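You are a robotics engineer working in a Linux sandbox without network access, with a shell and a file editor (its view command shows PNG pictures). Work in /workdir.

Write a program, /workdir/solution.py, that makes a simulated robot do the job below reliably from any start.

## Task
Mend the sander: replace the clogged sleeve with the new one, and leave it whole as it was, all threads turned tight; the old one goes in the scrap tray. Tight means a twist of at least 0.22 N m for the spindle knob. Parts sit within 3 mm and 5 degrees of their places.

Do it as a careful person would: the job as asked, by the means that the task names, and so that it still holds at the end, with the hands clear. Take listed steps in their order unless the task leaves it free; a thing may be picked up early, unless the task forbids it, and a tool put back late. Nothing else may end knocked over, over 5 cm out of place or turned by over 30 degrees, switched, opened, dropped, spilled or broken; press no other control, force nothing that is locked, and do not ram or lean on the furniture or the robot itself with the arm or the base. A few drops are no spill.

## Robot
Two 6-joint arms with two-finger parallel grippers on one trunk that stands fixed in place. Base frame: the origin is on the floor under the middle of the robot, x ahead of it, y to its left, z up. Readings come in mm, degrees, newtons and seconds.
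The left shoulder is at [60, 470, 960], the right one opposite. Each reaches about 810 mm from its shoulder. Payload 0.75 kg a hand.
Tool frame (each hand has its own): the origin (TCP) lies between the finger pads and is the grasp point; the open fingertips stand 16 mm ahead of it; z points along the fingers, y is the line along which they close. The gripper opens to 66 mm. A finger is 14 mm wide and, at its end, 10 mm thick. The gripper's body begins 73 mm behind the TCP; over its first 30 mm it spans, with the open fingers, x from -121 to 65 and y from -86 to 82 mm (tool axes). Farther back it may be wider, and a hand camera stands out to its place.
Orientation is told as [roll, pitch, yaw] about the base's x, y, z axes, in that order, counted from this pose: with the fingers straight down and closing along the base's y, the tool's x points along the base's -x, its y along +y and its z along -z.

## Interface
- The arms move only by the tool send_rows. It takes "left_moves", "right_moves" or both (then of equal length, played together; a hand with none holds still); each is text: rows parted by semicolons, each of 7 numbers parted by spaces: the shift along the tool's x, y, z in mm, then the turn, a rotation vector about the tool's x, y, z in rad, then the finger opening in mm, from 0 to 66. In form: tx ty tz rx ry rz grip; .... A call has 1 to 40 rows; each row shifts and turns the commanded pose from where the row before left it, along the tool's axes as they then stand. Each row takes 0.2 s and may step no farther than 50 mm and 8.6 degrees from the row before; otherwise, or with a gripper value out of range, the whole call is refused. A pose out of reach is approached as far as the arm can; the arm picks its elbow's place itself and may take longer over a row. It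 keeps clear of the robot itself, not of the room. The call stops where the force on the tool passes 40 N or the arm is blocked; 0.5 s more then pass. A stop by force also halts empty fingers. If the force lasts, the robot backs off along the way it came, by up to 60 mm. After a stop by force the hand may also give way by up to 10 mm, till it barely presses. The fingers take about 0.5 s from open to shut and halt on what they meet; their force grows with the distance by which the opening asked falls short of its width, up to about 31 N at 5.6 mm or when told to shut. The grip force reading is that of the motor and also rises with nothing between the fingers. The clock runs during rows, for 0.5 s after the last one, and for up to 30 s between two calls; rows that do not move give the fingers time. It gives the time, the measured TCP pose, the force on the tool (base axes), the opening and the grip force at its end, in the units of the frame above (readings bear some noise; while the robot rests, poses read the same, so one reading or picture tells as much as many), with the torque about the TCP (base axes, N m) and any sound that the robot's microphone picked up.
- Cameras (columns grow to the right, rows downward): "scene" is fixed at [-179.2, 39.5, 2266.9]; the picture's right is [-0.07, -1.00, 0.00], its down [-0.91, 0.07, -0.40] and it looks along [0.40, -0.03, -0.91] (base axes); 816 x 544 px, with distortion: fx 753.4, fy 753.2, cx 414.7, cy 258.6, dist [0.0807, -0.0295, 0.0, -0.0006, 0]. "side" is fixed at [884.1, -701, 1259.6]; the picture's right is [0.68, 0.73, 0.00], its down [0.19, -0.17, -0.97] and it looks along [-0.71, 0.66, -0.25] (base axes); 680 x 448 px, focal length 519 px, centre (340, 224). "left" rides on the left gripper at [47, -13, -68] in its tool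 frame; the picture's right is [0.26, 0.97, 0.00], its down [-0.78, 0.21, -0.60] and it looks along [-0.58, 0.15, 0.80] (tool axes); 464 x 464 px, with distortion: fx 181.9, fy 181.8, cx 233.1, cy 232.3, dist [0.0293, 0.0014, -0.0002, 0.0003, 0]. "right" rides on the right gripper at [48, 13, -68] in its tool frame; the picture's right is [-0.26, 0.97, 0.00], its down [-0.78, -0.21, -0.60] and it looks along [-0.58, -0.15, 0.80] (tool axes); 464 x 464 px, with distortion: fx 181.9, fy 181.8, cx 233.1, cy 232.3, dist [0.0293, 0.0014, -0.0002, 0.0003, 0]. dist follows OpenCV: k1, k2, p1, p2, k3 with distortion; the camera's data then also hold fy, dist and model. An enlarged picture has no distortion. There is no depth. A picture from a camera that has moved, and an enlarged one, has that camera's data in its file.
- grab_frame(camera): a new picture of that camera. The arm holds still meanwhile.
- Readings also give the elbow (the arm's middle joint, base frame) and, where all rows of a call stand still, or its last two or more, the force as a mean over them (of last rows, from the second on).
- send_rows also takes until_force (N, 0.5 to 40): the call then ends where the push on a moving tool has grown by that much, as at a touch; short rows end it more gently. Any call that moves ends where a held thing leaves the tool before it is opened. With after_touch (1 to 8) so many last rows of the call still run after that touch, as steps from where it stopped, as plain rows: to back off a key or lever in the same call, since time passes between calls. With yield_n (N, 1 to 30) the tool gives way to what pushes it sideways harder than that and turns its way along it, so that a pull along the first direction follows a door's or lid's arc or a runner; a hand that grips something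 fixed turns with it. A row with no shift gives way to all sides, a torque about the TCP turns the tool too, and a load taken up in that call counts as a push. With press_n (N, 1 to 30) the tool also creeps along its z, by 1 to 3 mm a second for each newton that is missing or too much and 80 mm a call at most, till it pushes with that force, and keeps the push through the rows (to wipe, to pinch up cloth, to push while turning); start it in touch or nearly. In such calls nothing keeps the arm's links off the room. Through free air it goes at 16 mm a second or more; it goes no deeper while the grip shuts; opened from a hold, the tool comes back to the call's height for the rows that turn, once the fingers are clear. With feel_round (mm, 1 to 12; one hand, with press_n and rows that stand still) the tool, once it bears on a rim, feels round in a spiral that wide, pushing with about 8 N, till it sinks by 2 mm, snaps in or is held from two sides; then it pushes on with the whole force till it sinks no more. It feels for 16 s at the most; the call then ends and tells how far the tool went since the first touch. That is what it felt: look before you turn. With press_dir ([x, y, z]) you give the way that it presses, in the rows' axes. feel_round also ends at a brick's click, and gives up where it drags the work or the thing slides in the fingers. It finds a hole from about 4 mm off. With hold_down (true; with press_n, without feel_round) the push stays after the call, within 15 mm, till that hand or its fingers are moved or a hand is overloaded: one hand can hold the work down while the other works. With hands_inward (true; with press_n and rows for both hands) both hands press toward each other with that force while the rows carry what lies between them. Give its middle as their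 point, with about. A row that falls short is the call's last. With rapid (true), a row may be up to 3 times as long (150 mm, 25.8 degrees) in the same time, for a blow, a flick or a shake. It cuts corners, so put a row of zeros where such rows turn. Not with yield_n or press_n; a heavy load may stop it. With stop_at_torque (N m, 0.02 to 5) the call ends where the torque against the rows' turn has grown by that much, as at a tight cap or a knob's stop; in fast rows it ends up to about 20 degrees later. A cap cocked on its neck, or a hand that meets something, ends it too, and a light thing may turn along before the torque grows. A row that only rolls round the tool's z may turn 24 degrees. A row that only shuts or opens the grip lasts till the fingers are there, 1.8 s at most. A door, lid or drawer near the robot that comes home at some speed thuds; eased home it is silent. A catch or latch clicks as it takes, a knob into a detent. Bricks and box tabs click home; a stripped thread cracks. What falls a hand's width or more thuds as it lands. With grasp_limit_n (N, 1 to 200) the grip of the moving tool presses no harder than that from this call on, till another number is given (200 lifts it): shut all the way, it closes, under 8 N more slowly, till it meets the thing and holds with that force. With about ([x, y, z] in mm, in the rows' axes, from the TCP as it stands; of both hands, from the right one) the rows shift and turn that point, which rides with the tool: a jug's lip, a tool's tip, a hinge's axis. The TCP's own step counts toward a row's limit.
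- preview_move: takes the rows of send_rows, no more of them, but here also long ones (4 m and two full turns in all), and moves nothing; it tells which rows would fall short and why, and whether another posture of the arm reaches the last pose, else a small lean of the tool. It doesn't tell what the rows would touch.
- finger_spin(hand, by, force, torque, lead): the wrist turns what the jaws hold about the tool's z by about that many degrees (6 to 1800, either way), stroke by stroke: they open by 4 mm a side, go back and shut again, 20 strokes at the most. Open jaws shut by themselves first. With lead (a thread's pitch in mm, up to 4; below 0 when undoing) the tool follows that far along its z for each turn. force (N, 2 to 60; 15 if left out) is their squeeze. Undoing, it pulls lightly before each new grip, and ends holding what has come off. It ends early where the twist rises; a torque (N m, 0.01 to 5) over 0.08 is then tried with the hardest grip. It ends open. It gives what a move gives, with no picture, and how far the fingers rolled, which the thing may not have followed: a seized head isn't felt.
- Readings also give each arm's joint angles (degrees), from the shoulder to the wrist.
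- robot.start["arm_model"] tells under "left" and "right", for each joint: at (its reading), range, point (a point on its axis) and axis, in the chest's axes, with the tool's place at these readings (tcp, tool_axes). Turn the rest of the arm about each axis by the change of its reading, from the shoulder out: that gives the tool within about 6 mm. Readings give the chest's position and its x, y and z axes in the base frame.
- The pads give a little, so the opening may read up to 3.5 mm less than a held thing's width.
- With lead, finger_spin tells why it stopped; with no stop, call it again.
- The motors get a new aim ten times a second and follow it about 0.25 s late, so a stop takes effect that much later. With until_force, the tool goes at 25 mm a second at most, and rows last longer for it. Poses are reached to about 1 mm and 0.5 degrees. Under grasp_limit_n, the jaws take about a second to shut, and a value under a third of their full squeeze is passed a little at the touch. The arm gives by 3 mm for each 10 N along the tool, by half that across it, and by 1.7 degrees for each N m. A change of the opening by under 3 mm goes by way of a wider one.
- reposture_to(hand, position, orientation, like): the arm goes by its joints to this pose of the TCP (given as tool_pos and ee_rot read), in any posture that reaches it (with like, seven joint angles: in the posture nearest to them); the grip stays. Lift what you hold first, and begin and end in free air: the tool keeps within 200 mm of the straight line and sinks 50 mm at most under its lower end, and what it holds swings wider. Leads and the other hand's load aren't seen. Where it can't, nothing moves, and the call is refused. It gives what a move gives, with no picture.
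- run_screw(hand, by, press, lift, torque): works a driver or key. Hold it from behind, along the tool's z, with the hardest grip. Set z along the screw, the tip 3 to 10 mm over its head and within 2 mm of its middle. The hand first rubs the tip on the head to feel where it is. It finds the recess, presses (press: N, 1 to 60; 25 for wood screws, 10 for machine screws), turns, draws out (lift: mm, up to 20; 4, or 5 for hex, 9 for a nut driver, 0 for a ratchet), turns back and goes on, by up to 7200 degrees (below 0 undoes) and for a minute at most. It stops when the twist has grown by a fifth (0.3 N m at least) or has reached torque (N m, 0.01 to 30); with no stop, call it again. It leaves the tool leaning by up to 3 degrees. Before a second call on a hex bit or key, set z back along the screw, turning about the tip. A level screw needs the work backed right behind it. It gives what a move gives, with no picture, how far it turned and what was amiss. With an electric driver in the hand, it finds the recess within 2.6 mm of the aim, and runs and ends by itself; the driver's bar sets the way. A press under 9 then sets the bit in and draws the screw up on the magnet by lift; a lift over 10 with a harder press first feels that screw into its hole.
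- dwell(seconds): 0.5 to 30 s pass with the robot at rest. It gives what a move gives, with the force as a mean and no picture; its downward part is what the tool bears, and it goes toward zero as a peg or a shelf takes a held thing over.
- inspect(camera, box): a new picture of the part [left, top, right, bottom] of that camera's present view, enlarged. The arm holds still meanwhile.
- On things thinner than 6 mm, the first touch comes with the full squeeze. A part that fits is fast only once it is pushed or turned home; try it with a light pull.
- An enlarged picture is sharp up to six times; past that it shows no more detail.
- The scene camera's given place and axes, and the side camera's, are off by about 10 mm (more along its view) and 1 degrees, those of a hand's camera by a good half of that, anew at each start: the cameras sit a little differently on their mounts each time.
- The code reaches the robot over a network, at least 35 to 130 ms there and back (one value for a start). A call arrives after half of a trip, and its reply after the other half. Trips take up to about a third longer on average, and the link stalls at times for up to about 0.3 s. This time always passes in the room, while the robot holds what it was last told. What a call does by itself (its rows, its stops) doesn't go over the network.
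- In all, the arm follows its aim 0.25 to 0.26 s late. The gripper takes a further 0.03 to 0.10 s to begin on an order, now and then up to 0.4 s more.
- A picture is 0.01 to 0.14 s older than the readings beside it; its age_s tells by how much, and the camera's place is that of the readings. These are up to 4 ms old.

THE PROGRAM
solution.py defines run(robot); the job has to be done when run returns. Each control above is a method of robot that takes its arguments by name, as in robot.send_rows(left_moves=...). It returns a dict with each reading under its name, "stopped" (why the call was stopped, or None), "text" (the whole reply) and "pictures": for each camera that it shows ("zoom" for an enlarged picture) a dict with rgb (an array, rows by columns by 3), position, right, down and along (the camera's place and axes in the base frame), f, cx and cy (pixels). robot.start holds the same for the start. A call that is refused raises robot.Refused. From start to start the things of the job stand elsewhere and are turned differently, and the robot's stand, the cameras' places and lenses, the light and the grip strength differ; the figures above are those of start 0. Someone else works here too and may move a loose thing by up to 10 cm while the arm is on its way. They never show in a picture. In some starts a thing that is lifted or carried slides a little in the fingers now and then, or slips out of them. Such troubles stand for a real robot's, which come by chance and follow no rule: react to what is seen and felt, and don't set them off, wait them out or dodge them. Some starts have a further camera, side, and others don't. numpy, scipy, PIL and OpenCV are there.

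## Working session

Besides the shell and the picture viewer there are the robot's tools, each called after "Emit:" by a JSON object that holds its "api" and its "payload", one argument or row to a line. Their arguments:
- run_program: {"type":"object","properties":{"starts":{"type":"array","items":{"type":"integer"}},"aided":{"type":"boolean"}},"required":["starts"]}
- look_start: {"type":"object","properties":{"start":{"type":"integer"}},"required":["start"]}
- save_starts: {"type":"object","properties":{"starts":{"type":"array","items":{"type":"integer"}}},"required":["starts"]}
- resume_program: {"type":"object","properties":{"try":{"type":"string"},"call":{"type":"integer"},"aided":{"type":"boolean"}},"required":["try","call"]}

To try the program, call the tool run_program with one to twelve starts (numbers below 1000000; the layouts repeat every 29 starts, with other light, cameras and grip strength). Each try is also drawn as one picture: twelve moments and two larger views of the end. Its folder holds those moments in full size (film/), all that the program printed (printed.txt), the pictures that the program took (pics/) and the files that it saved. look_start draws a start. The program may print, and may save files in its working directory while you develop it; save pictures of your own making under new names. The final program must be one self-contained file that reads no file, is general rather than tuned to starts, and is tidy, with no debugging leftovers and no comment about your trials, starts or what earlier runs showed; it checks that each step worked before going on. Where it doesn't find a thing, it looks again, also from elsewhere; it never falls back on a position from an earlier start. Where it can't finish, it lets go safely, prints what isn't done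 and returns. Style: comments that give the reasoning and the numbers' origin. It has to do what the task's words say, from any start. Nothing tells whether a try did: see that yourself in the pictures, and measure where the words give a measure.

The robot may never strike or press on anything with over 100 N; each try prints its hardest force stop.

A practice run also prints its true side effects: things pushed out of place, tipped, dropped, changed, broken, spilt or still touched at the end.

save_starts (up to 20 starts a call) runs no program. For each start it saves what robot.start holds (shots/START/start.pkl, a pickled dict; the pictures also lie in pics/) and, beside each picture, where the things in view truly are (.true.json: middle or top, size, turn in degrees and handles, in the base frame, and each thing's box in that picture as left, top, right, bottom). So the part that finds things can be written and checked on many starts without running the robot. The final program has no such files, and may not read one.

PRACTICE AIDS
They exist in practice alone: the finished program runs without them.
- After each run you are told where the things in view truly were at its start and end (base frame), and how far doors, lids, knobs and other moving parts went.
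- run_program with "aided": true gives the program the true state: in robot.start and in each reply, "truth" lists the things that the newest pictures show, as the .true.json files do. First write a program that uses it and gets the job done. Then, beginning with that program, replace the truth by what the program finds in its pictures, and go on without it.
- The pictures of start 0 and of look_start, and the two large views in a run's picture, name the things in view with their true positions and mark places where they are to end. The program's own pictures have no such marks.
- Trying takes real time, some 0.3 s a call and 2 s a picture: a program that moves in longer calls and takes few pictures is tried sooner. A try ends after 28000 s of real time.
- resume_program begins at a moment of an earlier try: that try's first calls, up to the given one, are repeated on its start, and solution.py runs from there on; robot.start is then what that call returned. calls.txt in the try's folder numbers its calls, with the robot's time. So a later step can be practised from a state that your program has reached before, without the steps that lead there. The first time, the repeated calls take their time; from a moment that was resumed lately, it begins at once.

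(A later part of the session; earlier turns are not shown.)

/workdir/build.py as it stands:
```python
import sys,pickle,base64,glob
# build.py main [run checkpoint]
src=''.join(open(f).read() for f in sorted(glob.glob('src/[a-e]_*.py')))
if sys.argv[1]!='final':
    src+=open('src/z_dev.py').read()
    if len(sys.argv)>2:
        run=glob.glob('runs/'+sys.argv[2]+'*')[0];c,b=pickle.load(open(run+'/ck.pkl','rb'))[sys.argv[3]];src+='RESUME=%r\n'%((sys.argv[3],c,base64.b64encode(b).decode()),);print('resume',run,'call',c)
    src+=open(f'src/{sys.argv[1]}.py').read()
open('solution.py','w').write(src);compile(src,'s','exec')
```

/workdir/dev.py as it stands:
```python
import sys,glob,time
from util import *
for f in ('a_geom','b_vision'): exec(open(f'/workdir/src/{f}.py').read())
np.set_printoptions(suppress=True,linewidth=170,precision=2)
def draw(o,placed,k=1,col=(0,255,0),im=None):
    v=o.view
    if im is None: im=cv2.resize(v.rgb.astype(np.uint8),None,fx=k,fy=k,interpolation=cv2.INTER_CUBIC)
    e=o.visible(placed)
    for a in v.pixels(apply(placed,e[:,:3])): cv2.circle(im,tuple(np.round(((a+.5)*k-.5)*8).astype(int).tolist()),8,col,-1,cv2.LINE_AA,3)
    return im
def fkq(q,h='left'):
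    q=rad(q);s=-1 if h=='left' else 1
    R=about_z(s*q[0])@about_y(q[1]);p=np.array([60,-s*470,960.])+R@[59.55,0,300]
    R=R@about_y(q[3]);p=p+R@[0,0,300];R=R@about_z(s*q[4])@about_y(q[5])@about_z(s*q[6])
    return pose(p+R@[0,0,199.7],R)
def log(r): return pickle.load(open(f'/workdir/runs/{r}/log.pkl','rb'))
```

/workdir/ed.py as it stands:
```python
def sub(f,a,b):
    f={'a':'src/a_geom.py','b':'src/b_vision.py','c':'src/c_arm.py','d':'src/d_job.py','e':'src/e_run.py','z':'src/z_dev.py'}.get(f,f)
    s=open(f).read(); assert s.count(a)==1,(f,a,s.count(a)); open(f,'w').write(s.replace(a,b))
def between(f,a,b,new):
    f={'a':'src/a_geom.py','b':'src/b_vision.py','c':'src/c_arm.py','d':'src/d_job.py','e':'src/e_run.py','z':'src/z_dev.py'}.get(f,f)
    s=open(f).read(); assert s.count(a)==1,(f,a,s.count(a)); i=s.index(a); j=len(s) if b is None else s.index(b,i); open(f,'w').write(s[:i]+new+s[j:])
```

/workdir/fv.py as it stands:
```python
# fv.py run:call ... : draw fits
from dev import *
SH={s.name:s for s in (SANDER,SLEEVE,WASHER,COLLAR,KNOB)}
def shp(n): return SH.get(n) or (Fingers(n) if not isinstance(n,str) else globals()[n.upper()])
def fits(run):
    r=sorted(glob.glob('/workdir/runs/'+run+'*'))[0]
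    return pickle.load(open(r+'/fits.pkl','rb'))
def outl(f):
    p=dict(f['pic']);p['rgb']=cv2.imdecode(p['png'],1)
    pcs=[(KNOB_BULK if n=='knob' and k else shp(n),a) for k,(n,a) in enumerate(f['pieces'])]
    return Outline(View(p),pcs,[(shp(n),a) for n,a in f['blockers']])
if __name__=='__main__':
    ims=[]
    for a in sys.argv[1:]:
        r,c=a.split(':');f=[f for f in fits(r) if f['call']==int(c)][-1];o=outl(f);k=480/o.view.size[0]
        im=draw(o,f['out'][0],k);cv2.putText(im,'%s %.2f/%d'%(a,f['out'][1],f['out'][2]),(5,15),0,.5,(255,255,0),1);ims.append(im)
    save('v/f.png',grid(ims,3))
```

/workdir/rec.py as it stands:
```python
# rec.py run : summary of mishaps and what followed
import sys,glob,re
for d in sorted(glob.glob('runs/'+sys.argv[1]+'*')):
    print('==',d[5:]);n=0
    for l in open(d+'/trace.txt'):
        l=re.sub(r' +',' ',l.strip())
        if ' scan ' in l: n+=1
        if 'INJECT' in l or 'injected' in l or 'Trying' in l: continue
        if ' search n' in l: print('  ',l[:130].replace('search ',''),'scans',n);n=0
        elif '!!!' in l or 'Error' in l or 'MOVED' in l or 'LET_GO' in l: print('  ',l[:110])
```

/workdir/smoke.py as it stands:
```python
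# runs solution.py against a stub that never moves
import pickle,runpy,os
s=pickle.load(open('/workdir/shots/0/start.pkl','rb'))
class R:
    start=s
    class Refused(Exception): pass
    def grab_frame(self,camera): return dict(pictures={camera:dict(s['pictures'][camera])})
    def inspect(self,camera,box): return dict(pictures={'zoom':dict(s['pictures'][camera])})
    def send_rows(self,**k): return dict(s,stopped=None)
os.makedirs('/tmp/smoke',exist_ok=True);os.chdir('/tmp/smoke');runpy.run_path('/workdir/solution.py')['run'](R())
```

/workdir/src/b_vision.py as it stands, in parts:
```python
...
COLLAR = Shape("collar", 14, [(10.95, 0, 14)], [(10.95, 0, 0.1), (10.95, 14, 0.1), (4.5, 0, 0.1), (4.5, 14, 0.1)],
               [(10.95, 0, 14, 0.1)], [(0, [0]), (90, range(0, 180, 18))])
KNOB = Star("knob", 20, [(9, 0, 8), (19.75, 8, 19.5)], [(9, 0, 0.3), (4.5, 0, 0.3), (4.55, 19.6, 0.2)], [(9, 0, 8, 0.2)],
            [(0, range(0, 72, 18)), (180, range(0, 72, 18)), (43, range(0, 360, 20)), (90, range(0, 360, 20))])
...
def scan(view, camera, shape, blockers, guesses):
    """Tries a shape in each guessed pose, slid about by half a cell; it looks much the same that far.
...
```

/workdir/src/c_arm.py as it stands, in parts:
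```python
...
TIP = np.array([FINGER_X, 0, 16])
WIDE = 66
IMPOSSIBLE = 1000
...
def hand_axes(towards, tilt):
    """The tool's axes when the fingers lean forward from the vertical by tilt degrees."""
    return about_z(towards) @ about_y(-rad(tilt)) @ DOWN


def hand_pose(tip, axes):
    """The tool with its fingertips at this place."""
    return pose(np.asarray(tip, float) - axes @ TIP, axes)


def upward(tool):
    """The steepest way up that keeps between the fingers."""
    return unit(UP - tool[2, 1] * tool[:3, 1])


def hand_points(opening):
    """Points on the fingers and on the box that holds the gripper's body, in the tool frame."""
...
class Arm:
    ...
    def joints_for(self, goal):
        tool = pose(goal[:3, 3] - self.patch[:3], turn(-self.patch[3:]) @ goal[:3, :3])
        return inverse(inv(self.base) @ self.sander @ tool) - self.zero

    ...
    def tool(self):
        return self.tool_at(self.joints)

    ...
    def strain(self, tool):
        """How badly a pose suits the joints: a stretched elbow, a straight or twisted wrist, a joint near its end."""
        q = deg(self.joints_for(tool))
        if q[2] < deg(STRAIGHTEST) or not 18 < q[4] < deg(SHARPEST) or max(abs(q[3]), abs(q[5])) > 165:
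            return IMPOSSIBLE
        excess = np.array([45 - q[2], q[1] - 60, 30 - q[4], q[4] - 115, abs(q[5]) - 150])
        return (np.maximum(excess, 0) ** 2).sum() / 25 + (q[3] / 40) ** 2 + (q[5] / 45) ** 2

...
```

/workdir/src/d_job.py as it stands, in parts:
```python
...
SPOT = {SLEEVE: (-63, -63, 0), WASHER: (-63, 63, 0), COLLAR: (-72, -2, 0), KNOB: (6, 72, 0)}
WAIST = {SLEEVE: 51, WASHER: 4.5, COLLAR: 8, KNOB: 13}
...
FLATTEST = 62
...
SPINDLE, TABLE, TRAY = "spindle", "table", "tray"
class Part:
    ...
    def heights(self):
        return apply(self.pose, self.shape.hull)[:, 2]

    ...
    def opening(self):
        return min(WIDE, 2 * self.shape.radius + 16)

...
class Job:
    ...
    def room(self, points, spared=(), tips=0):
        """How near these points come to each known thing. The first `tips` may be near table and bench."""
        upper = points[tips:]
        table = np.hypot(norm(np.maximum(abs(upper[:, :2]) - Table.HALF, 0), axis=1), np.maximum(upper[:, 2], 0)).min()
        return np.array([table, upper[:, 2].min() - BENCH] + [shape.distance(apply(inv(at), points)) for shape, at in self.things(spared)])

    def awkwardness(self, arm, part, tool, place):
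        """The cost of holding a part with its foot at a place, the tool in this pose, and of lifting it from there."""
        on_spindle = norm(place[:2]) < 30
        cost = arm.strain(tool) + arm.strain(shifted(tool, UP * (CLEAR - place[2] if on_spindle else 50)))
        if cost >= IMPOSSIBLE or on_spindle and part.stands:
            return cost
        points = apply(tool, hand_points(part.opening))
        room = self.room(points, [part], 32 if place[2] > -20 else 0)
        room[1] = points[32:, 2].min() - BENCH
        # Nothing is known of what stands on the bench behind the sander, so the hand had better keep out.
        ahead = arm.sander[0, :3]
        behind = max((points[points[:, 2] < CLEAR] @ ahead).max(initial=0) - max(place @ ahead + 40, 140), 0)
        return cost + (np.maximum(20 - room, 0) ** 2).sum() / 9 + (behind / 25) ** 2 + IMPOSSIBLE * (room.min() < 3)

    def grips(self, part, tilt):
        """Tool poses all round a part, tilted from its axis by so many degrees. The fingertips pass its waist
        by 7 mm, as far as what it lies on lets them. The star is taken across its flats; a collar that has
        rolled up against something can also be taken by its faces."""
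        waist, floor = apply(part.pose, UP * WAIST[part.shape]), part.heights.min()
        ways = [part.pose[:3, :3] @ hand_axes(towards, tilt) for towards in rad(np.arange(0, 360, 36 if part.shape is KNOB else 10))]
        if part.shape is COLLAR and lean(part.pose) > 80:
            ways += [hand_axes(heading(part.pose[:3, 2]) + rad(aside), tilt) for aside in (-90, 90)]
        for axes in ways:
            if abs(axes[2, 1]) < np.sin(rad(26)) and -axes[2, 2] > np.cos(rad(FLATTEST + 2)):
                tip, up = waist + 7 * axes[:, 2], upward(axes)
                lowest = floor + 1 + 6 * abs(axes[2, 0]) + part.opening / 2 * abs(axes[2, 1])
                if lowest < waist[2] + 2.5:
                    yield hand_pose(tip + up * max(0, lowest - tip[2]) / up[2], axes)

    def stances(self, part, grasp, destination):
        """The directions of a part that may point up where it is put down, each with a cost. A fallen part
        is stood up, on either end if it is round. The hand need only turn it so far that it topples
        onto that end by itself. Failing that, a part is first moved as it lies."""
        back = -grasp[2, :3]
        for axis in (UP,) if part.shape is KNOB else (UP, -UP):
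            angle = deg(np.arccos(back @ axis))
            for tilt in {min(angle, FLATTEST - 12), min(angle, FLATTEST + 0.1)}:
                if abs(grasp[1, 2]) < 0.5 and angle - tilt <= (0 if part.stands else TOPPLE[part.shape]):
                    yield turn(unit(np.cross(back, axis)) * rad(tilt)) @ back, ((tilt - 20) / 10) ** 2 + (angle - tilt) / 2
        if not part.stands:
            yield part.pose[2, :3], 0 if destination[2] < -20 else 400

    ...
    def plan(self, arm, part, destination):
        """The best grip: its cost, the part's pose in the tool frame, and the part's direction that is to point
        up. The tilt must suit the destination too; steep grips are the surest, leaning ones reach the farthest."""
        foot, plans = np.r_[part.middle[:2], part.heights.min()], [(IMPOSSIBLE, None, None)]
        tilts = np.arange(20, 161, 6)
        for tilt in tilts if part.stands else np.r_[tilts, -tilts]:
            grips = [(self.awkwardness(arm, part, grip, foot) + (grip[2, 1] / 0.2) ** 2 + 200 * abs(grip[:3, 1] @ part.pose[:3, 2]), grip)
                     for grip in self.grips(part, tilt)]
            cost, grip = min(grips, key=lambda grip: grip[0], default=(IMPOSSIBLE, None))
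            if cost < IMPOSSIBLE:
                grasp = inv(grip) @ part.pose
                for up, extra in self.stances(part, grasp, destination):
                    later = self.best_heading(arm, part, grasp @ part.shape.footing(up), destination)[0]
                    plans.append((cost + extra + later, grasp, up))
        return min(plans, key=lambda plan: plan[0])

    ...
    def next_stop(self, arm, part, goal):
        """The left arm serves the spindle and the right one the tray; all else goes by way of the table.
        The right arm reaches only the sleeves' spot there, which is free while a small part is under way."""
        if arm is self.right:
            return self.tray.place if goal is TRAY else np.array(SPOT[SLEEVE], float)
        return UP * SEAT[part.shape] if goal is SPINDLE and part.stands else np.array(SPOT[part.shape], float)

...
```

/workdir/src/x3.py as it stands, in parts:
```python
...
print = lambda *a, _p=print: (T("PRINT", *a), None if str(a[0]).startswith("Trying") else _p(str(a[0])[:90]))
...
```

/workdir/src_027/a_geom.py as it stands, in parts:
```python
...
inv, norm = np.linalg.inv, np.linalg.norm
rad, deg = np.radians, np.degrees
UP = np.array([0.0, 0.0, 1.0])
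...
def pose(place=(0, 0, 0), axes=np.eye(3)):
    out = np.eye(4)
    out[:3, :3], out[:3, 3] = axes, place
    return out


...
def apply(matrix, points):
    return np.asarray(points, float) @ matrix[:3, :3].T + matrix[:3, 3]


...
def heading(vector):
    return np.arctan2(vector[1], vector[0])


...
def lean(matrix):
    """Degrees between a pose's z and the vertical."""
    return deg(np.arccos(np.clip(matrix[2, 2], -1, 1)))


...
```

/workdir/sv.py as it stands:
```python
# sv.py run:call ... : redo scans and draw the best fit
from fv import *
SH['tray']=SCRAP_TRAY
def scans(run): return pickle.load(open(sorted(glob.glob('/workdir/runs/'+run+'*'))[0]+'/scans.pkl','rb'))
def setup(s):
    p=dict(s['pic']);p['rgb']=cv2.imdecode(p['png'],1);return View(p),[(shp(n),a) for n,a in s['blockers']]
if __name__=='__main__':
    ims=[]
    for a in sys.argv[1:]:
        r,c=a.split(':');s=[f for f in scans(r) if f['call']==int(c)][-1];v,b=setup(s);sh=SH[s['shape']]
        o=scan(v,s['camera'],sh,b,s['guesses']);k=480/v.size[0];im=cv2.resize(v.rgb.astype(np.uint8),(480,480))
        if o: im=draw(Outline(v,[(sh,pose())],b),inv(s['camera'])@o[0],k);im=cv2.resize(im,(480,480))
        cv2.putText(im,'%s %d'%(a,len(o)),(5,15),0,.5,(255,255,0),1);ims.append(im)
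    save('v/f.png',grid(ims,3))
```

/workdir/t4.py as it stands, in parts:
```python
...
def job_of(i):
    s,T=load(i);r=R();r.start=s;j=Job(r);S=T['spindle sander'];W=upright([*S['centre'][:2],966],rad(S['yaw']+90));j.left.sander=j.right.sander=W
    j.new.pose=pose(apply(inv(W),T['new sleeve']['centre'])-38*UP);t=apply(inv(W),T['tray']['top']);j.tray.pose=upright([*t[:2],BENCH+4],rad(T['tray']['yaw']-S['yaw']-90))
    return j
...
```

```bash
cd /workdir && cat > t8.py <<'E'
from t4 import *
from sv import scans,setup,SH
for r,c,i,h in (('028_start106',182,106%29,'left'),('028_start104',594,104%29,'right')):
    s=[f for f in scans(r) if f['call']==c][-1];v,b=setup(s);o=scan(v,s['camera'],COLLAR,b,s['guesses'])[0]
    j=job_of(i);j.knob.pose=pose(SPOT[KNOB]);j.knob.mounted=j.collar.mounted=False;p=j.collar;p.pose=o;arm=getattr(j,h)
    for tilt in np.r_[20:161:18,-160:-19:18]:
        G=[g for g in j.grips(p,tilt) if abs(g[:3,1]@o[:3,2])<.5]
        if not G: continue
        g=min(G,key=lambda g:abs(g[2,1]));pts=apply(g,hand_points(p.opening));room=j.room(pts,[p],32)
        k=np.argmin(np.hypot(np.maximum(norm(pts[:,:2],axis=1)-28,0),np.maximum(pts[:,2]-86,0)))
        print(tilt,'z',g[:3,2],'x',g[:3,0],'%.0f'%arm.strain(g),room[:5].round(),pts[k].round(),hand_points(38)[k].round())
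E
python t8.py
```

```text
38 z [-0.77  0.17 -0.62] x [-0.61  0.13  0.78] 1000 [ 0. 41.  0.  0.  0.] [-23.   4.   5.] [-9. 19. -0.]
56 z [-0.54  0.12 -0.83] x [-0.81  0.18  0.55] 1000 [ 9. 87.  0.  0.  0.] [-23.   4.  10.] [-9. 19. -0.]
74 z [-0.26  0.06 -0.96] x [-0.94  0.21  0.27] 0 [15. 93.  0.  0.  0.] [-24.   4.  15.] [-9. 19. -0.]
92 z [ 0.04 -0.01 -1.  ] x [-0.98  0.21 -0.04] 0 [18. 96.  0.  0.  0.] [-26.   4.  19.] [-9. 19. -0.]
110 z [ 0.34 -0.07 -0.94] x [-0.92  0.2  -0.35] 0 [15. 93.  1.  2.  2.] [-29.   5.   5.] [-4. 19. 16.]
128 z [ 0.61 -0.13 -0.78] x [-0.77  0.17 -0.62] 1 [11. 89.  4.  1.  1.] [-29.   5.   8.] [-4. 19. 16.]
146 z [ 0.81 -0.18 -0.55] x [-0.54  0.12 -0.83] 13 [ 6. 82.  4.  2.  1.] [-29.   5.  11.] [-4. 19. 16.]
-142 z [ 0.77 -0.17 -0.61] x [ 0.6  -0.13  0.79] 11 [ 5. 39.  4.  1.  1.] [-29.   5.  11.] [ 10. -19.  16.]
-124 z [ 0.55 -0.12 -0.83] x [ 0.81 -0.18  0.56] 11 [10. 85.  4.  1.  1.] [-29.   5.   8.] [ 10. -19.  16.]
-106 z [ 0.27 -0.06 -0.96] x [ 0.94 -0.21  0.28] 16 [15. 93.  1.  3.  2.] [-30.   5.   5.] [ 10. -19.  16.]
-88 z [-0.03  0.01 -1.  ] x [ 0.98 -0.21 -0.03] 22 [18. 96.  0.  0.  0.] [-27.   4.  26.] [ 15. -19.  -8.]
-70 z [-0.33  0.07 -0.94] x [ 0.92 -0.2  -0.34] 1000 [15. 93.  0.  0.  0.] [-26.   4.  15.] [ 13. -19.  -0.]
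-52 z [-0.6   0.13 -0.79] x [ 0.77 -0.17 -0.61] 1000 [11. 89.  0.  0.  0.] [-25.   4.  11.] [ 13. -19.  -0.]
-34 z [-0.81  0.18 -0.56] x [ 0.55 -0.12 -0.83] 1000 [ 5. 83.  0.  0.  0.] [-25.   4.   6.] [ 13. -19.  -0.]
38 z [ 0.22  0.76 -0.61] x [0.17 0.58 0.79] 10 [ 5. 39.  0.  0.  0.] [-10. -23.  11.] [ 10. -19.  16.]
56 z [ 0.16  0.55 -0.82] x [0.23 0.79 0.57] 16 [10. 85.  0.  0.  0.] [-10. -24.   8.] [ 10. -19.  16.]
74 z [ 0.08  0.27 -0.96] x [0.26 0.92 0.29] 1000 [15. 93.  0.  0.  0.] [-10. -24.   5.] [ 10. -19.  16.]
92 z [-0.01 -0.02 -1.  ] x [ 0.28  0.96 -0.02] 1000 [19. 97.  0.  0.  0.] [-10. -25.  11.] [ 12. -19.   8.]
110 z [-0.09 -0.32 -0.94] x [ 0.26  0.91 -0.33] 1000 [15. 93.  0.  0.  0.] [-10. -25.   8.] [ 12. -19.   8.]
128 z [-0.17 -0.58 -0.79] x [ 0.22  0.76 -0.61] 1000 [11. 89.  0.  0.  0.] [-10. -26.   6.] [ 12. -19.   8.]
146 z [-0.23 -0.79 -0.57] x [ 0.16  0.55 -0.82] 1000 [ 6. 84.  0.  0.  0.] [-10. -24.  13.] [  6. -19.  -0.]
-142 z [-0.22 -0.75 -0.62] x [-0.17 -0.6   0.78] 1000 [ 0. 42.  0.  0.  0.] [ -8. -18.   6.] [-9. 19. -0.]
-124 z [-0.15 -0.53 -0.83] x [-0.23 -0.8   0.55] 1000 [10. 88.  0.  0.  0.] [-10. -24.   6.] [-7. 19.  8.]
-106 z [-0.07 -0.26 -0.96] x [-0.27 -0.93  0.27] 1000 [16. 94.  0.  0.  0.] [-10. -23.   8.] [-7. 19.  8.]
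-88 z [ 0.01  0.04 -1.  ] x [-0.28 -0.96 -0.05] 1000 [19. 97.  0.  0.  0.] [-10. -26.   3.] [-4. 19. 16.]
-70 z [ 0.1   0.34 -0.94] x [-0.26 -0.9  -0.35] 1000 [15. 93.  1.  0.  0.] [-10. -24.   6.] [-4. 19. 16.]
-52 z [ 0.17  0.6  -0.78] x [-0.22 -0.75 -0.62] 0 [11. 89.  0.  0.  0.] [-10. -23.   9.] [-4. 19. 16.]
-34 z [ 0.23  0.8  -0.55] x [-0.15 -0.53 -0.83] 4 [ 7. 82.  0.  0.  0.] [-10. -24.  12.] [-4. 19. 16.]
```

```bash
cd /workdir && python - <<'E'
from ed import *
between('d','    def grips(self','    def stances(','''    def grips(self, part, tilt):
        """Tool poses all round a part, tilted from its axis by so many degrees. The fingertips pass its waist
        by 7 mm, as far as what it lies on lets them. The star is taken across its flats. A lying collar may
        have rolled up against something, so it can also be taken near either end, or by its faces."""
        waist, floor = WAIST[part.shape], part.heights.min()
        ways = [(waist, part.pose[:3, :3] @ hand_axes(towards, tilt)) for towards in rad(np.arange(0, 360, 36 if part.shape is KNOB else 10))]
        if part.shape is COLLAR and lean(part.pose) > 80:
            ways = [(along, axes) for _, axes in ways for along in (2, 7, 12)]
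            ways += [(7, hand_axes(heading(part.pose[:3, 2]) + rad(aside), tilt)) for aside in (-90, 90)]
        for along, axes in ways:
            if abs(axes[2, 1]) < np.sin(rad(26)) and -axes[2, 2] > np.cos(rad(FLATTEST + 2)):
                middle, up = apply(part.pose, UP * along), upward(axes)
                tip, lowest = middle + 7 * axes[:, 2], floor + 1 + 6 * abs(axes[2, 0]) + part.opening / 2 * abs(axes[2, 1])
                if lowest < middle[2] + 2.5:
                    yield hand_pose(tip + up * max(0, lowest - tip[2]) / up[2], axes)

    def grip_cost(self, arm, part, tool):
        """Besides sparing the arm, a good grip is level, across the part's axis and near its waist."""
        foot, along = np.r_[part.middle[:2], part.heights.min()], apply(inv(part.pose) @ tool, TIP - 7 * UP)[2]
        return (self.awkwardness(arm, part, tool, foot) + (tool[2, 1] / 0.2) ** 2
                + 200 * abs(tool[:3, 1] @ part.pose[:3, 2]) + abs(along - WAIST[part.shape]) * (not part.stands))

''')
between('d','''        foot, plans = np.r_[part.middle''','''            if cost < IMPOSSIBLE:''','''        plans, tilts = [(IMPOSSIBLE, None, None)], np.arange(20, 161, 6)
        for tilt in tilts if part.stands else np.r_[tilts, -tilts]:
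            grips = [(self.grip_cost(arm, part, grip), grip) for grip in self.grips(part, tilt)]
            cost, grip = min(grips, key=lambda grip: grip[0], default=(IMPOSSIBLE, None))
''')
sub('d','IMPOSSIBLE * (room.min() < 3)','IMPOSSIBLE * (room.min() < 1.5)')
sub('d','return min(WIDE, 2 * self.shape.radius + 16)','return min(WIDE, 2 * self.shape.radius + (16 if self.stands else 11))')
# early out: the dear part of the cost is only needed for feasible poses
E
cat > t8.py <<'E'
from t4 import *
from sv import scans,setup,SH
for r,c,i in (('028_start104',594,104%29),('028_start106',182,106%29)):
    s=[f for f in scans(r) if f['call']==c][-1];v,b=setup(s);o=scan(v,s['camera'],COLLAR,b,s['guesses'])[0]
    j=job_of(i);j.knob.pose=pose(SPOT[KNOB]);j.knob.mounted=j.collar.mounted=False;j.collar.pose=o
    for arm in (j.left,j.right):
        t=time.time();cst,g,up=j.plan(arm,j.collar,j.next_stop(arm,j.collar,TABLE));print(arm.hand,cst,None if g is None else (deg(arm.joints_for(o@inv(g))),g[1,2],up),time.time()-t)
E
python t8.py; python t4.py | cut -c1-175 | head -8
```

```text
left 150.7705489524164 (array([-53.91,  33.93,  55.59,  14.43,  88.68,  53.21]), np.float64(-1.2511932788905958e-17), array([0.49, 0.09, 0.87])) 1.8875787258148193
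right 1000 None 0.653839111328125
left 91.50857287375001 (array([-55.21,  -3.52, 114.91,  17.45,  39.35, -31.52]), np.float64(2.7264613434003666e-17), array([ 0.14, -0.  , -0.99])) 4.537546157836914
right 1000 None 0.3902010917663574
 0    5/26   +4 -30|   8/26   -0 +30|   6/26   -0  +0|   2/20   -0 +30|   4/32   +4 -10|   7/32  -13  +0|   2/20  +11  +0|   5/26   -2  +0|   8/32   +7  +0|   6/26  -41  +0 6.
 1    4/26  +18 -20|   9/32   +4 +20|   8/26   +4 +10|   3/26   +4 +30|   1/32   +1  +0|   2/26   +6  +0|   2/26  +23  +0|   6/26  +16  +0|   9/32  +21  +0|   3/26  -24  +0 7.
 2    4/26  +10 -20|   8/32   -4 +10|   7/26   -4  +0|   2/26   -4 +20|   1/26   +0  +0|   1/26   -3  +0|   2/26  +15  +0|   6/26   +6  +0|   8/32  +12  +0|   4/26  -33  +0 7.
 3    6/26   -8 -40|   6/26   -2 +20|   8/26   -2 -20|   1/20   -2 +20|   1/32   -0  +0|   2/32   +5  +0|   1/20  +18  +0|   6/26  -16  +0|   6/26  +22  +0|   7/26  -52  +0 7.
 4    4/26  +13 -20|   9/32   -1 +10|   6/26   -1 +10|   2/20   -1 +20|   6/38   -4 -10|   4/38   +6  +0|   2/20  +19  +0|   6/26  +10  +0|   9/32  +16  +0|   4/26  -30  +0 7.
 5    5/26   +5 -30|   8/32   +1 +10|   5/26   +1  +0|   2/20   +1 +30|   6/38   +1 -10|   7/38  -26  +0|   2/20  +13  +0|   5/26   +0  +0|   8/32   +8  +0|   5/26  -39  +0 7.
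 6    4/26   +9 -20|   8/32   -5 +10|   7/26   -5  +0|   2/20   -5 +20|   1/32   +0  +0|   4/32  -27  +0|   2/20  +15  +0|   6/26   +5  +0|   8/32  +12  +0|   4/26  -34  +0 6.
 7    5/26   +7 -30|   8/32   +3 +10|   6/26   +3  +0|   2/20   +3 +30|   0/26   +4  +0|   0/26   -3  +0|   2/20  +33  +0|   5/26   +2  +0|   8/32   +9  +0|   5/26  -37  +0 6.
```

```bash
cd /workdir && python build.py x3 && python smoke.py 2>&1 | tail -3; cat > rec2.sh <<'E'
python rec.py $1 | cut -c1-${2:-135} | grep -v "^ *[0-9]\{1,2\}\.[0-9] #[0-9]* n=[0-9] new sleeve" | awk 'BEGIN{p=""} {k=$0; sub(/^ *[0-9.]+ #[0-9]+/,"",k); if(k!=p) print; p=k}'
E
chmod +x rec2.sh
```

```text
Stopped: the right arm does not get where it is sent. Not done: finding sander, tray and n
```

Emit:
{"api": "run_program", "payload": {
  "starts": [102,104,106,107,108,109,110,111,112,113],
  "aided": true
}}

```text
start 102: the program ran to its end; ended at 798 s after 698 calls; force stops 0; side effects: none; picture: runs/029_start102/film.png
truly, at the start (base frame, mm): spindle sander middle [382.0, 68.0, 984.0], turned -110.0 degrees; new sleeve middle [340.0, -162.0, 926.0], turned -48.0 degrees; drum washer middle [382.0, 68.0, 1047.0], turned -110.0 degrees; spacer collar middle [382.0, 68.0, 1059.0], turned -110.0 degrees; spindle knob middle [382.0, 68.0, 1076.0], turned -110.0 degrees; clogged sleeve middle [382.0, 68.0, 1004.0], turned -110.0 degrees; tray top [488.0, -279.0, 892.0], turned -99.0 degrees; scrap tray middle [488.0, -279.0, 903.0], turned -99.0 degrees; hand brush middle [590.0, -700.0, 939.0], turned -85.0 degrees
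truly, at the end (base frame, mm): spindle sander middle [380.0, 67.0, 984.0], turned -113.0 degrees; new sleeve middle [380.0, 67.0, 1004.0], turned -18.0 degrees; drum washer middle [380.0, 67.0, 1047.0], turned -119.0 degrees; spacer collar middle [380.0, 67.0, 1059.0], turned -122.0 degrees; spindle knob middle [380.0, 67.0, 1076.0], turned -23.0 degrees; clogged sleeve middle [480.0, -279.0, 930.0], turned 180.0 degrees; scrap tray middle [488.0, -279.0, 903.0], turned -99.0 degrees; hand brush middle [590.0, -700.0, 939.0], turned -85.0 degrees
The sander is mended; its knob took a twist of 0.45 N m.

start 104: the program ran to its end; ended at 749 s after 725 calls; force stops 0; side effects: none; picture: runs/029_start104/film.png
truly, at the start (base frame, mm): spindle sander middle [408.0, 123.0, 984.0], turned -92.0 degrees; new sleeve middle [303.0, -135.0, 926.0], turned -83.0 degrees; drum washer middle [408.0, 123.0, 1047.0], turned -92.0 degrees; spacer collar middle [408.0, 123.0, 1059.0], turned -92.0 degrees; spindle knob middle [408.0, 123.0, 1076.0], turned -92.0 degrees; clogged sleeve middle [408.0, 123.0, 1004.0], turned -92.0 degrees; tray top [455.0, -84.0, 892.0], turned 175.0 degrees; hand brush middle [540.0, -700.0, 939.0], turned -85.0 degrees
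truly, at the end (base frame, mm): spindle sander middle [403.0, 121.0, 984.0], turned -95.0 degrees; new sleeve middle [403.0, 121.0, 1004.0], turned -82.0 degrees; drum washer middle [403.0, 121.0, 1047.0], turned -97.0 degrees; spacer collar middle [403.0, 121.0, 1059.0], turned -101.0 degrees; spindle knob middle [403.0, 121.0, 1076.0], turned -1.0 degrees; clogged sleeve middle [453.0, -84.0, 930.0], turned -87.0 degrees; tray top [455.0, -84.0, 892.0], turned 175.0 degrees; hand brush middle [540.0, -700.0, 939.0], turned -85.0 degrees
The sander is mended; its knob took a twist of 0.47 N m.

start 106: the program ran to its end; ended at 395 s after 262 calls; force stops 0; side effects: ss collar on the floor; picture: runs/029_start106/film.png
truly, at the start (base frame, mm): spindle sander middle [381.0, 137.0, 984.0], turned -112.0 degrees; new sleeve middle [435.0, -68.0, 926.0], turned -14.0 degrees; drum washer middle [381.0, 137.0, 1047.0], turned -112.0 degrees; spacer collar middle [381.0, 137.0, 1059.0], turned -112.0 degrees; spindle knob middle [381.0, 137.0, 1076.0], turned -112.0 degrees; clogged sleeve middle [381.0, 137.0, 1004.0], turned -112.0 degrees; tray top [444.0, -229.0, 892.0], turned -96.0 degrees; scrap tray middle [444.0, -229.0, 903.0], turned -96.0 degrees; hand brush middle [590.0, -650.0, 939.0], turned -85.0 degrees
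truly, at the end (base frame, mm): spindle sander middle [381.0, 137.0, 984.0], turned -112.0 degrees; new sleeve middle [435.0, -68.0, 926.0], turned -14.0 degrees; drum washer middle [381.0, 138.0, 1048.0], turned -112.0 degrees; spacer collar middle [134.0, 160.0, 10.0], turned 16.0 degrees; spindle knob middle [417.0, 202.0, 976.0], turned -16.0 degrees; clogged sleeve middle [382.0, 137.0, 1004.0], turned -112.0 degrees; tray top [444.0, -229.0, 892.0], turned -96.0 degrees; scrap tray middle [444.0, -229.0, 903.0], turned -96.0 degrees; hand brush middle [590.0, -650.0, 939.0], turned -85.0 degrees
Stopped: the collar is nowhere to be seen. Not done: taking the collar off; taking the was

start 107: the program ran to its end; ended at 904 s after 826 calls; force stops 0; side effects: none; picture: runs/029_start107/film.png
truly, at the start (base frame, mm): spindle sander middle [364.0, 81.0, 984.0], turned -76.0 degrees; new sleeve middle [472.0, -130.0, 926.0], turned 38.0 degrees; drum washer middle [364.0, 81.0, 1047.0], turned -76.0 degrees; spacer collar middle [364.0, 81.0, 1059.0], turned -76.0 degrees; spindle knob middle [364.0, 81.0, 1076.0], turned -76.0 degrees; clogged sleeve middle [364.0, 81.0, 1004.0], turned -76.0 degrees; tray top [449.0, -270.0, 892.0], turned -83.0 degrees; scrap tray middle [449.0, -270.0, 903.0], turned -83.0 degrees; hand brush middle [540.0, -700.0, 939.0], turned -85.0 degrees
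truly, at the end (base frame, mm): spindle sander middle [366.0, 85.0, 984.0], turned -74.0 degrees; new sleeve middle [366.0, 85.0, 1004.0], turned 6.0 degrees; drum washer middle [366.0, 84.0, 1047.0], turned -73.0 degrees; spacer collar middle [366.0, 85.0, 1059.0], turned -76.0 degrees; spindle knob middle [366.0, 85.0, 1076.0], turned 30.0 degrees; clogged sleeve middle [454.0, -270.0, 930.0], turned -98.0 degrees; tray top [449.0, -270.0, 892.0], turned -83.0 degrees; scrap tray middle [449.0, -270.0, 903.0], turned -83.0 degrees; hand brush middle [540.0, -700.0, 939.0], turned -85.0 degrees
The sander is mended; its knob took a twist of 0.47 N m.

start 108: the program ran to its end; ended at 848 s after 769 calls; force stops 0; side effects: none; picture: runs/029_start108/film.png
truly, at the start (base frame, mm): spindle sander middle [405.0, 175.0, 984.0], turned -68.0 degrees; new sleeve middle [330.0, -15.0, 926.0], turned -17.0 degrees; drum washer middle [405.0, 175.0, 1047.0], turned -68.0 degrees; spacer collar middle [405.0, 175.0, 1059.0], turned -68.0 degrees; spindle knob middle [405.0, 175.0, 1076.0], turned -68.0 degrees; clogged sleeve middle [405.0, 175.0, 1004.0], turned -68.0 degrees; tray top [492.0, -155.0, 892.0], turned -72.0 degrees; hand brush middle [590.0, -600.0, 939.0], turned -85.0 degrees
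truly, at the end (base frame, mm): spindle sander middle [405.0, 176.0, 984.0], turned -68.0 degrees; new sleeve middle [406.0, 176.0, 1004.0], turned -30.0 degrees; drum washer middle [406.0, 175.0, 1047.0], turned -68.0 degrees; spacer collar middle [406.0, 176.0, 1059.0], turned -65.0 degrees; spindle knob middle [405.0, 176.0, 1076.0], turned 25.0 degrees; clogged sleeve middle [489.0, -157.0, 930.0], turned -80.0 degrees; tray top [492.0, -155.0, 892.0], turned -72.0 degrees; hand brush middle [590.0, -600.0, 939.0], turned -85.0 degrees
The sander is mended; its knob took a twist of 0.44 N m.

start 109: the program did not end by itself; ended at 621 s after 565 calls; force stops 0; side effects: none; picture: runs/029_start109/film.png
truly, at the start (base frame, mm): spindle sander middle [398.0, 112.0, 984.0], turned -87.0 degrees; new sleeve middle [483.0, -44.0, 926.0], turned 99.0 degrees; drum washer middle [398.0, 112.0, 1047.0], turned -87.0 degrees; spacer collar middle [398.0, 112.0, 1059.0], turned -87.0 degrees; spindle knob middle [398.0, 112.0, 1076.0], turned -87.0 degrees; clogged sleeve middle [398.0, 112.0, 1004.0], turned -87.0 degrees; tray top [326.0, -198.0, 892.0], turned -61.0 degrees; scrap tray middle [326.0, -198.0, 903.0], turned -61.0 degrees; hand brush middle [540.0, -700.0, 939.0], turned -85.0 degrees
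truly, at the end (base frame, mm): spindle sander middle [399.0, 113.0, 984.0], turned -86.0 degrees; new sleeve middle [399.0, 112.0, 1004.0], turned 108.0 degrees; drum washer middle [398.0, 113.0, 1048.0], turned -91.0 degrees; spacer collar middle [398.0, 113.0, 1059.0], turned -91.0 degrees; spindle knob middle [397.0, 162.0, 976.0], turned -63.0 degrees; clogged sleeve middle [324.0, -201.0, 930.0], turned -97.0 degrees; tray top [326.0, -198.0, 892.0], turned -61.0 degrees; scrap tray middle [326.0, -198.0, 903.0], turned -61.0 degrees; hand brush middle [540.0, -700.0, 939.0], turned -85.0 degrees

start 110: the program ran to its end; ended at 1067 s after 1004 calls; force stops 7, the hardest at 62 N; side effects: none; picture: runs/029_start110/film.png
truly, at the start (base frame, mm): spindle sander middle [398.0, 134.0, 984.0], turned -75.0 degrees; new sleeve middle [302.0, -51.0, 926.0], turned 64.0 degrees; drum washer middle [398.0, 134.0, 1047.0], turned -75.0 degrees; spacer collar middle [398.0, 134.0, 1059.0], turned -75.0 degrees; spindle knob middle [398.0, 134.0, 1076.0], turned -75.0 degrees; clogged sleeve middle [398.0, 134.0, 1004.0], turned -75.0 degrees; tray top [400.0, -215.0, 892.0], turned -69.0 degrees; scrap tray middle [400.0, -215.0, 903.0], turned -69.0 degrees; hand brush middle [590.0, -650.0, 939.0], turned -85.0 degrees
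truly, at the end (base frame, mm): spindle sander middle [398.0, 133.0, 984.0], turned -76.0 degrees; new sleeve middle [399.0, 133.0, 1004.0], turned 38.0 degrees; drum washer middle [399.0, 133.0, 1047.0], turned -79.0 degrees; spacer collar middle [399.0, 133.0, 1059.0], turned -69.0 degrees; spindle knob middle [398.0, 133.0, 1076.0], turned 22.0 degrees; clogged sleeve middle [403.0, -216.0, 930.0], turned -82.0 degrees; tray top [400.0, -215.0, 892.0], turned -69.0 degrees; scrap tray middle [400.0, -215.0, 903.0], turned -69.0 degrees; hand brush middle [590.0, -650.0, 939.0], turned -85.0 degrees
The sander is mended; its knob took a twist of 0.46 N m.

start 111: the program ran to its end; ended at 1237 s after 875 calls; force stops 0; side effects: none; picture: runs/029_start111/film.png
truly, at the start (base frame, mm): spindle sander middle [358.0, 86.0, 984.0], turned -76.0 degrees; new sleeve middle [330.0, -123.0, 926.0], turned -70.0 degrees; drum washer middle [358.0, 86.0, 1047.0], turned -76.0 degrees; spacer collar middle [358.0, 86.0, 1059.0], turned -76.0 degrees; spindle knob middle [358.0, 86.0, 1076.0], turned -76.0 degrees; clogged sleeve middle [358.0, 86.0, 1004.0], turned -76.0 degrees; tray top [321.0, -265.0, 892.0], turned -102.0 degrees; scrap tray middle [321.0, -265.0, 903.0], turned -102.0 degrees; hand brush middle [540.0, -700.0, 939.0], turned -85.0 degrees
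truly, at the end (base frame, mm): spindle sander middle [358.0, 86.0, 984.0], turned -76.0 degrees; new sleeve middle [358.0, 85.0, 1004.0], turned -87.0 degrees; drum washer middle [358.0, 86.0, 1048.0], turned -72.0 degrees; spacer collar middle [358.0, 86.0, 1059.0], turned -140.0 degrees; spindle knob middle [369.0, 133.0, 984.0], turned -69.0 degrees; clogged sleeve middle [322.0, -266.0, 930.0], turned -77.0 degrees; tray top [322.0, -265.0, 892.0], turned -102.0 degrees; scrap tray middle [322.0, -265.0, 903.0], turned -102.0 degrees; hand brush middle [540.0, -700.0, 939.0], turned -85.0 degrees
Stopped: too many mishaps with the knob. Not done: screwing the knob on tight.

start 112: the program did not end by itself; ended at 204 s after 126 calls; force stops 0; side effects: none; picture: runs/029_start112/film.png
truly, at the start (base frame, mm): spindle sander middle [408.0, 155.0, 984.0], turned -91.0 degrees; new sleeve middle [483.0, -21.0, 926.0], turned 54.0 degrees; drum washer middle [408.0, 155.0, 1047.0], turned -91.0 degrees; spacer collar middle [408.0, 155.0, 1059.0], turned -91.0 degrees; spindle knob middle [408.0, 155.0, 1076.0], turned -91.0 degrees; clogged sleeve middle [408.0, 155.0, 1004.0], turned -91.0 degrees; tray top [344.0, -176.0, 892.0], turned -86.0 degrees; scrap tray middle [344.0, -176.0, 903.0], turned -86.0 degrees; hand brush middle [590.0, -650.0, 939.0], turned -85.0 degrees
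truly, at the end (base frame, mm): spindle sander middle [408.0, 155.0, 984.0], turned -91.0 degrees; new sleeve middle [483.0, -21.0, 926.0], turned 54.0 degrees; drum washer middle [408.0, 156.0, 1048.0], turned -91.0 degrees; spacer collar middle [408.0, 156.0, 1059.0], turned -91.0 degrees; spindle knob middle [427.0, 197.0, 976.0], turned 17.0 degrees; clogged sleeve middle [407.0, 155.0, 1004.0], turned -91.0 degrees; tray top [344.0, -176.0, 892.0], turned -86.0 degrees; scrap tray middle [344.0, -176.0, 903.0], turned -86.0 degrees; hand brush middle [590.0, -650.0, 939.0], turned -85.0 degrees

start 113: the program ran to its end; ended at 764 s after 743 calls; force stops 0; side effects: none; picture: runs/029_start113/film.png
truly, at the start (base frame, mm): spindle sander middle [371.0, 112.0, 984.0], turned -72.0 degrees; new sleeve middle [307.0, -115.0, 926.0], turned 77.0 degrees; drum washer middle [371.0, 112.0, 1047.0], turned -72.0 degrees; spacer collar middle [371.0, 112.0, 1059.0], turned -72.0 degrees; spindle knob middle [371.0, 112.0, 1076.0], turned -72.0 degrees; clogged sleeve middle [371.0, 112.0, 1004.0], turned -72.0 degrees; tray top [362.0, -252.0, 892.0], turned -77.0 degrees; scrap tray middle [362.0, -252.0, 903.0], turned -77.0 degrees; hand brush middle [540.0, -700.0, 939.0], turned -85.0 degrees
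truly, at the end (base frame, mm): spindle sander middle [370.0, 112.0, 984.0], turned -72.0 degrees; new sleeve middle [370.0, 112.0, 1004.0], turned 63.0 degrees; drum washer middle [371.0, 111.0, 1047.0], turned -62.0 degrees; spacer collar middle [371.0, 112.0, 1059.0], turned -119.0 degrees; spindle knob middle [370.0, 112.0, 1076.0], turned 18.0 degrees; clogged sleeve middle [357.0, -255.0, 930.0], turned -72.0 degrees; tray top [362.0, -252.0, 892.0], turned -77.0 degrees; scrap tray middle [362.0, -252.0, 903.0], turned -77.0 degrees; hand brush middle [540.0, -700.0, 939.0], turned -85.0 degrees
The sander is mended; its knob took a twist of 0.43 N m.
```

```bash
cd /workdir; for s in 109 112; do tail -3 runs/029_start$s/trace.txt | cut -c1-200; cat runs/029_start$s/printed.txt | tail -5 | cut -c1-300; tail -2 runs/029_start$s/calls.txt; done; ./rec2.sh 029
```

```text
619.8 #562      settle True n=2 [1.3,3.3,0.5] tip[-0.7,44.1,39.5] gap 65.6/0 F[-2,1,-1] tw-0.05 q[-22,9,102,-57,66,100]
620.9 #563      grip tip[-0.9,43.7,38.8] gap 50.7/0 F[-2,1,-0] tw-0.02 q[-22,9,101,-56,66,100]
620.9 #565      sight True 0.91/231 d[2.5,0.0,0.6][0.2,-0.3,-0.1] patch[-1.3,0.1,-0.5]
564 621.0 s inspect
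565 621.1 s grab_frame
202.7 #123    settle True n=3 [1.0,0.1,0.2] tip[14.7,37.1,41.1] gap 66.0/0 F[-4,1,0] tw0.02 q[-14,30,76,-60,101,113]
203.8 #124    grip tip[15.2,36.6,41.9] gap 49.9/0 F[-1,1,0] tw-0.03 q[-14,30,76,-60,101,113]
203.8 #126    sight True 0.89/228 d[-1.3,-0.8,0.8][0.3,-0.2,-0.6] patch[0.4,0.2,-0.7]
125 204.0 s inspect
126 204.1 s grab_frame
== 029_start102
   198.3 #159 n=4 collar [-71.0,-0.3,-0.8] y71 l0.3 TRUE[-71,-1,0] y63 t0 scans 2
   240.4 #197 n=3 washer [-64.4,66.7,1.0] y0 l0.3 TRUE[-63,66,0] y37 t0 scans 2
   541.4 #487 n=4 collar [-70.4,-1.0,-0.9] y0 l0.8 TRUE[-71,-2,0] y64 t0 scans 2
== 029_start104
   522.8 #530 n=4 collar [-73.1,-1.7,1.3] y0 l0.2 TRUE[-73,-2,0] y55 t0 scans 2
   558.6 #570 n=2 collar [0.3,0.1,86.3] y0 l0.2 TRUE[-1,-0,86] y46 t0 scans 1
   729.7 #705 MOVED spindle sander [-3,-1,0] -2.0
== 029_start106
   156.3 #110 n=4 knob [8.5,74.0,0.1] y5 l0.4 TRUE[9,74,0] y6 t0 scans 2
   372.4 #255 !!! Trouble the collar is nowhere to be seen
== 029_start107
   70.2 #43 MOVED spindle sander [2,2,0] 2.0
   343.4 #300 MOVED new sleeve [-3,-2,0] 0.0
   357.9 #312 n=2 new sleeve [54.0,-236.6,-80.5] y0 l0.7 TRUE[43,-236,-78] y21 t0 scans 1
   431.5 #376 n=5 new sleeve [-41.3,-44.7,-2.6] y0 l0.6 TRUE[-42,-44,0] y69 t0 scans 3
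   593.8 #552 n=4 collar [-230.5,-259.6,-79.2] y0 l0.2 TRUE[-230,-258,-78] y22 t0 scans 2
   633.4 #582 n=2 collar [-222.6,-260.2,-67.1] y71 l1.7 TRUE[-231,-257,-78] y22 t0 scans 1
== 029_start108
   193.0 #161 n=4 collar [-72.5,-4.3,-0.5] y0 l0.6 TRUE[-72,-4,0] y5 t0 scans 2
   347.5 #291 n=15 clogged sleeve [-65.5,-64.8,-0.2] y0 l0.3 TRUE[-64,-65,0] y69 t0 scans 9
   629.5 #563 n=13 collar [0.5,-4.7,97.1] y71 l0.5 TRUE[-0,-0,86] y53 t0 scans 9
== 029_start109
   434.1 #374 n=2 new sleeve [0.1,-0.3,-2.0] y0 l0.7 TRUE[-1,0,0] y32 t0 scans 1
   461.4 #398 n=3 washer [-65.7,61.3,-0.4] y0 l0.4 TRUE[-66,61,0] y59 t0 scans 2
   603.5 #558 n=4 knob [1.6,49.1,20.7] y4 l179.7 TRUE[1,49,0] y5 t180 scans 2
== 029_start110
   172.4 #143 n=4 collar [-72.2,-8.3,-0.3] y0 l0.4 TRUE[-72,-8,0] y2 t0 scans 2
   527.8 #512 n=13 collar [-22.3,-6.4,95.9] y0 l0.7 TRUE[-24,1,86] y67 t0 scans 9
   548.0 #530 !!! Mishap the left arm was stopped (stopped in row 1 (left hand): the force on the tool passed its
   573.6 #552 n=18 collar [-22.2,-6.6,96.0] y0 l0.8 TRUE[-24,1,86] y67 t0 scans 12
   594.5 #572 !!! Mishap the left arm was stopped (stopped in row 1 (left hand): the force on the tool passed its
   616.9 #592 n=16 collar [-22.2,-6.7,96.2] y0 l0.8 TRUE[-24,1,86] y67 t0 scans 11
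   636.6 #609 !!! Mishap the left arm was stopped (stopped in row 1 (left hand): the force on the tool passed its
   659.2 #630 n=17 collar [-22.2,-6.7,96.1] y0 l0.8 TRUE[-24,1,86] y67 t0 scans 12
   679.3 #647 !!! Mishap the left arm was stopped (stopped in row 1 (left hand): the force on the tool passed its
   701.7 #667 n=16 collar [-22.1,-6.9,96.3] y0 l0.9 TRUE[-24,1,86] y67 t0 scans 11
   720.0 #683 !!! Mishap the left arm was stopped (stopped in row 1 (left hand): the force on the tool passed its
   738.8 #702 n=15 collar [-22.1,-7.1,96.5] y0 l0.8 TRUE[-24,1,86] y67 t0 scans 11
   755.7 #717 !!! Mishap the left arm was stopped (stopped in row 1 (left hand): the force on the tool passed its
   782.2 #738 n=17 collar [-22.1,-7.1,96.5] y0 l0.8 TRUE[-24,1,86] y67 t0 scans 12
   808.6 #765 !!! Mishap the left arm was stopped (stopped in row 1 (left hand): the force on the tool passed its
   830.9 #785 n=16 collar [-21.9,-7.6,96.0] y0 l0.9 TRUE[-24,1,86] y67 t0 scans 11
== 029_start111
   219.2 #189 n=47 collar [-68.7,42.8,-1.6] y0 l0.1 TRUE[-70,45,0] y49 t180 scans 40
   262.1 #231 n=4 collar [-72.6,18.6,0.9] y71 l0.6 TRUE[-72,18,0] y1 t180 scans 2
   843.5 #745 n=56 knob [128.1,47.2,-70.7] y8 l42.7 TRUE[22,43,8] y61 t90 scans 47
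   843.5 #745 !!! Mishap neither arm can take the knob
   874.0 #756 n=9 knob [134.1,47.0,-68.6] y25 l43.6 TRUE[22,43,8] y61 t90 scans 8
   874.0 #756 !!! Mishap neither arm can take the knob
   907.4 #766 n=8 knob [129.9,49.6,-68.6] y26 l45.6 TRUE[22,43,8] y61 t90 scans 7
   907.4 #766 !!! Mishap neither arm can take the knob
   935.2 #777 n=9 knob [129.8,51.1,-69.7] y28 l47.2 TRUE[22,43,8] y61 t90 scans 8
   935.2 #777 !!! Mishap neither arm can take the knob
   1187.3 #847 n=68 knob [32.4,45.7,18.1] y24 l89.5 TRUE[22,43,8] y61 t90 scans 58
   1187.3 #847 !!! Mishap neither arm can take the knob
   1203.7 #853 n=4 knob [32.3,45.1,17.6] y24 l89.6 TRUE[22,43,8] y61 t90 scans 2
   1203.7 #853 !!! Mishap neither arm can take the knob
   1210.0 #859 n=4 knob [32.0,45.4,17.9] y25 l89.6 TRUE[22,43,8] y61 t90 scans 2
   1210.0 #859 !!! Mishap neither arm can take the knob
   1217.5 #865 n=4 knob [32.1,45.3,17.5] y24 l89.5 TRUE[22,43,8] y61 t90 scans 2
   1217.5 #865 !!! Mishap neither arm can take the knob
   1224.7 #871 n=4 knob [32.2,45.2,17.2] y24 l89.5 TRUE[22,43,8] y61 t90 scans 2
   1224.7 #871 !!! Mishap neither arm can take the knob
   1224.7 #871 !!! Trouble too many mishaps with the knob
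== 029_start112
   158.3 #118 n=9 knob [18.0,42.9,19.1] y17 l179.6 TRUE[18,42,0] y18 t180 scans 7
== 029_start113
   168.0 #142 n=2 collar [-0.4,-0.7,86.0] y71 l0.2 TRUE[0,-0,86] y57 t0 scans 1
   212.6 #183 n=16 collar [-75.2,-4.0,1.9] y71 l2.8 TRUE[-73,-5,0] y48 t180 scans 11
   250.5 #220 n=3 washer [-65.4,60.0,0.3] y0 l0.2 TRUE[-64,60,0] y9 t0 scans 2
```

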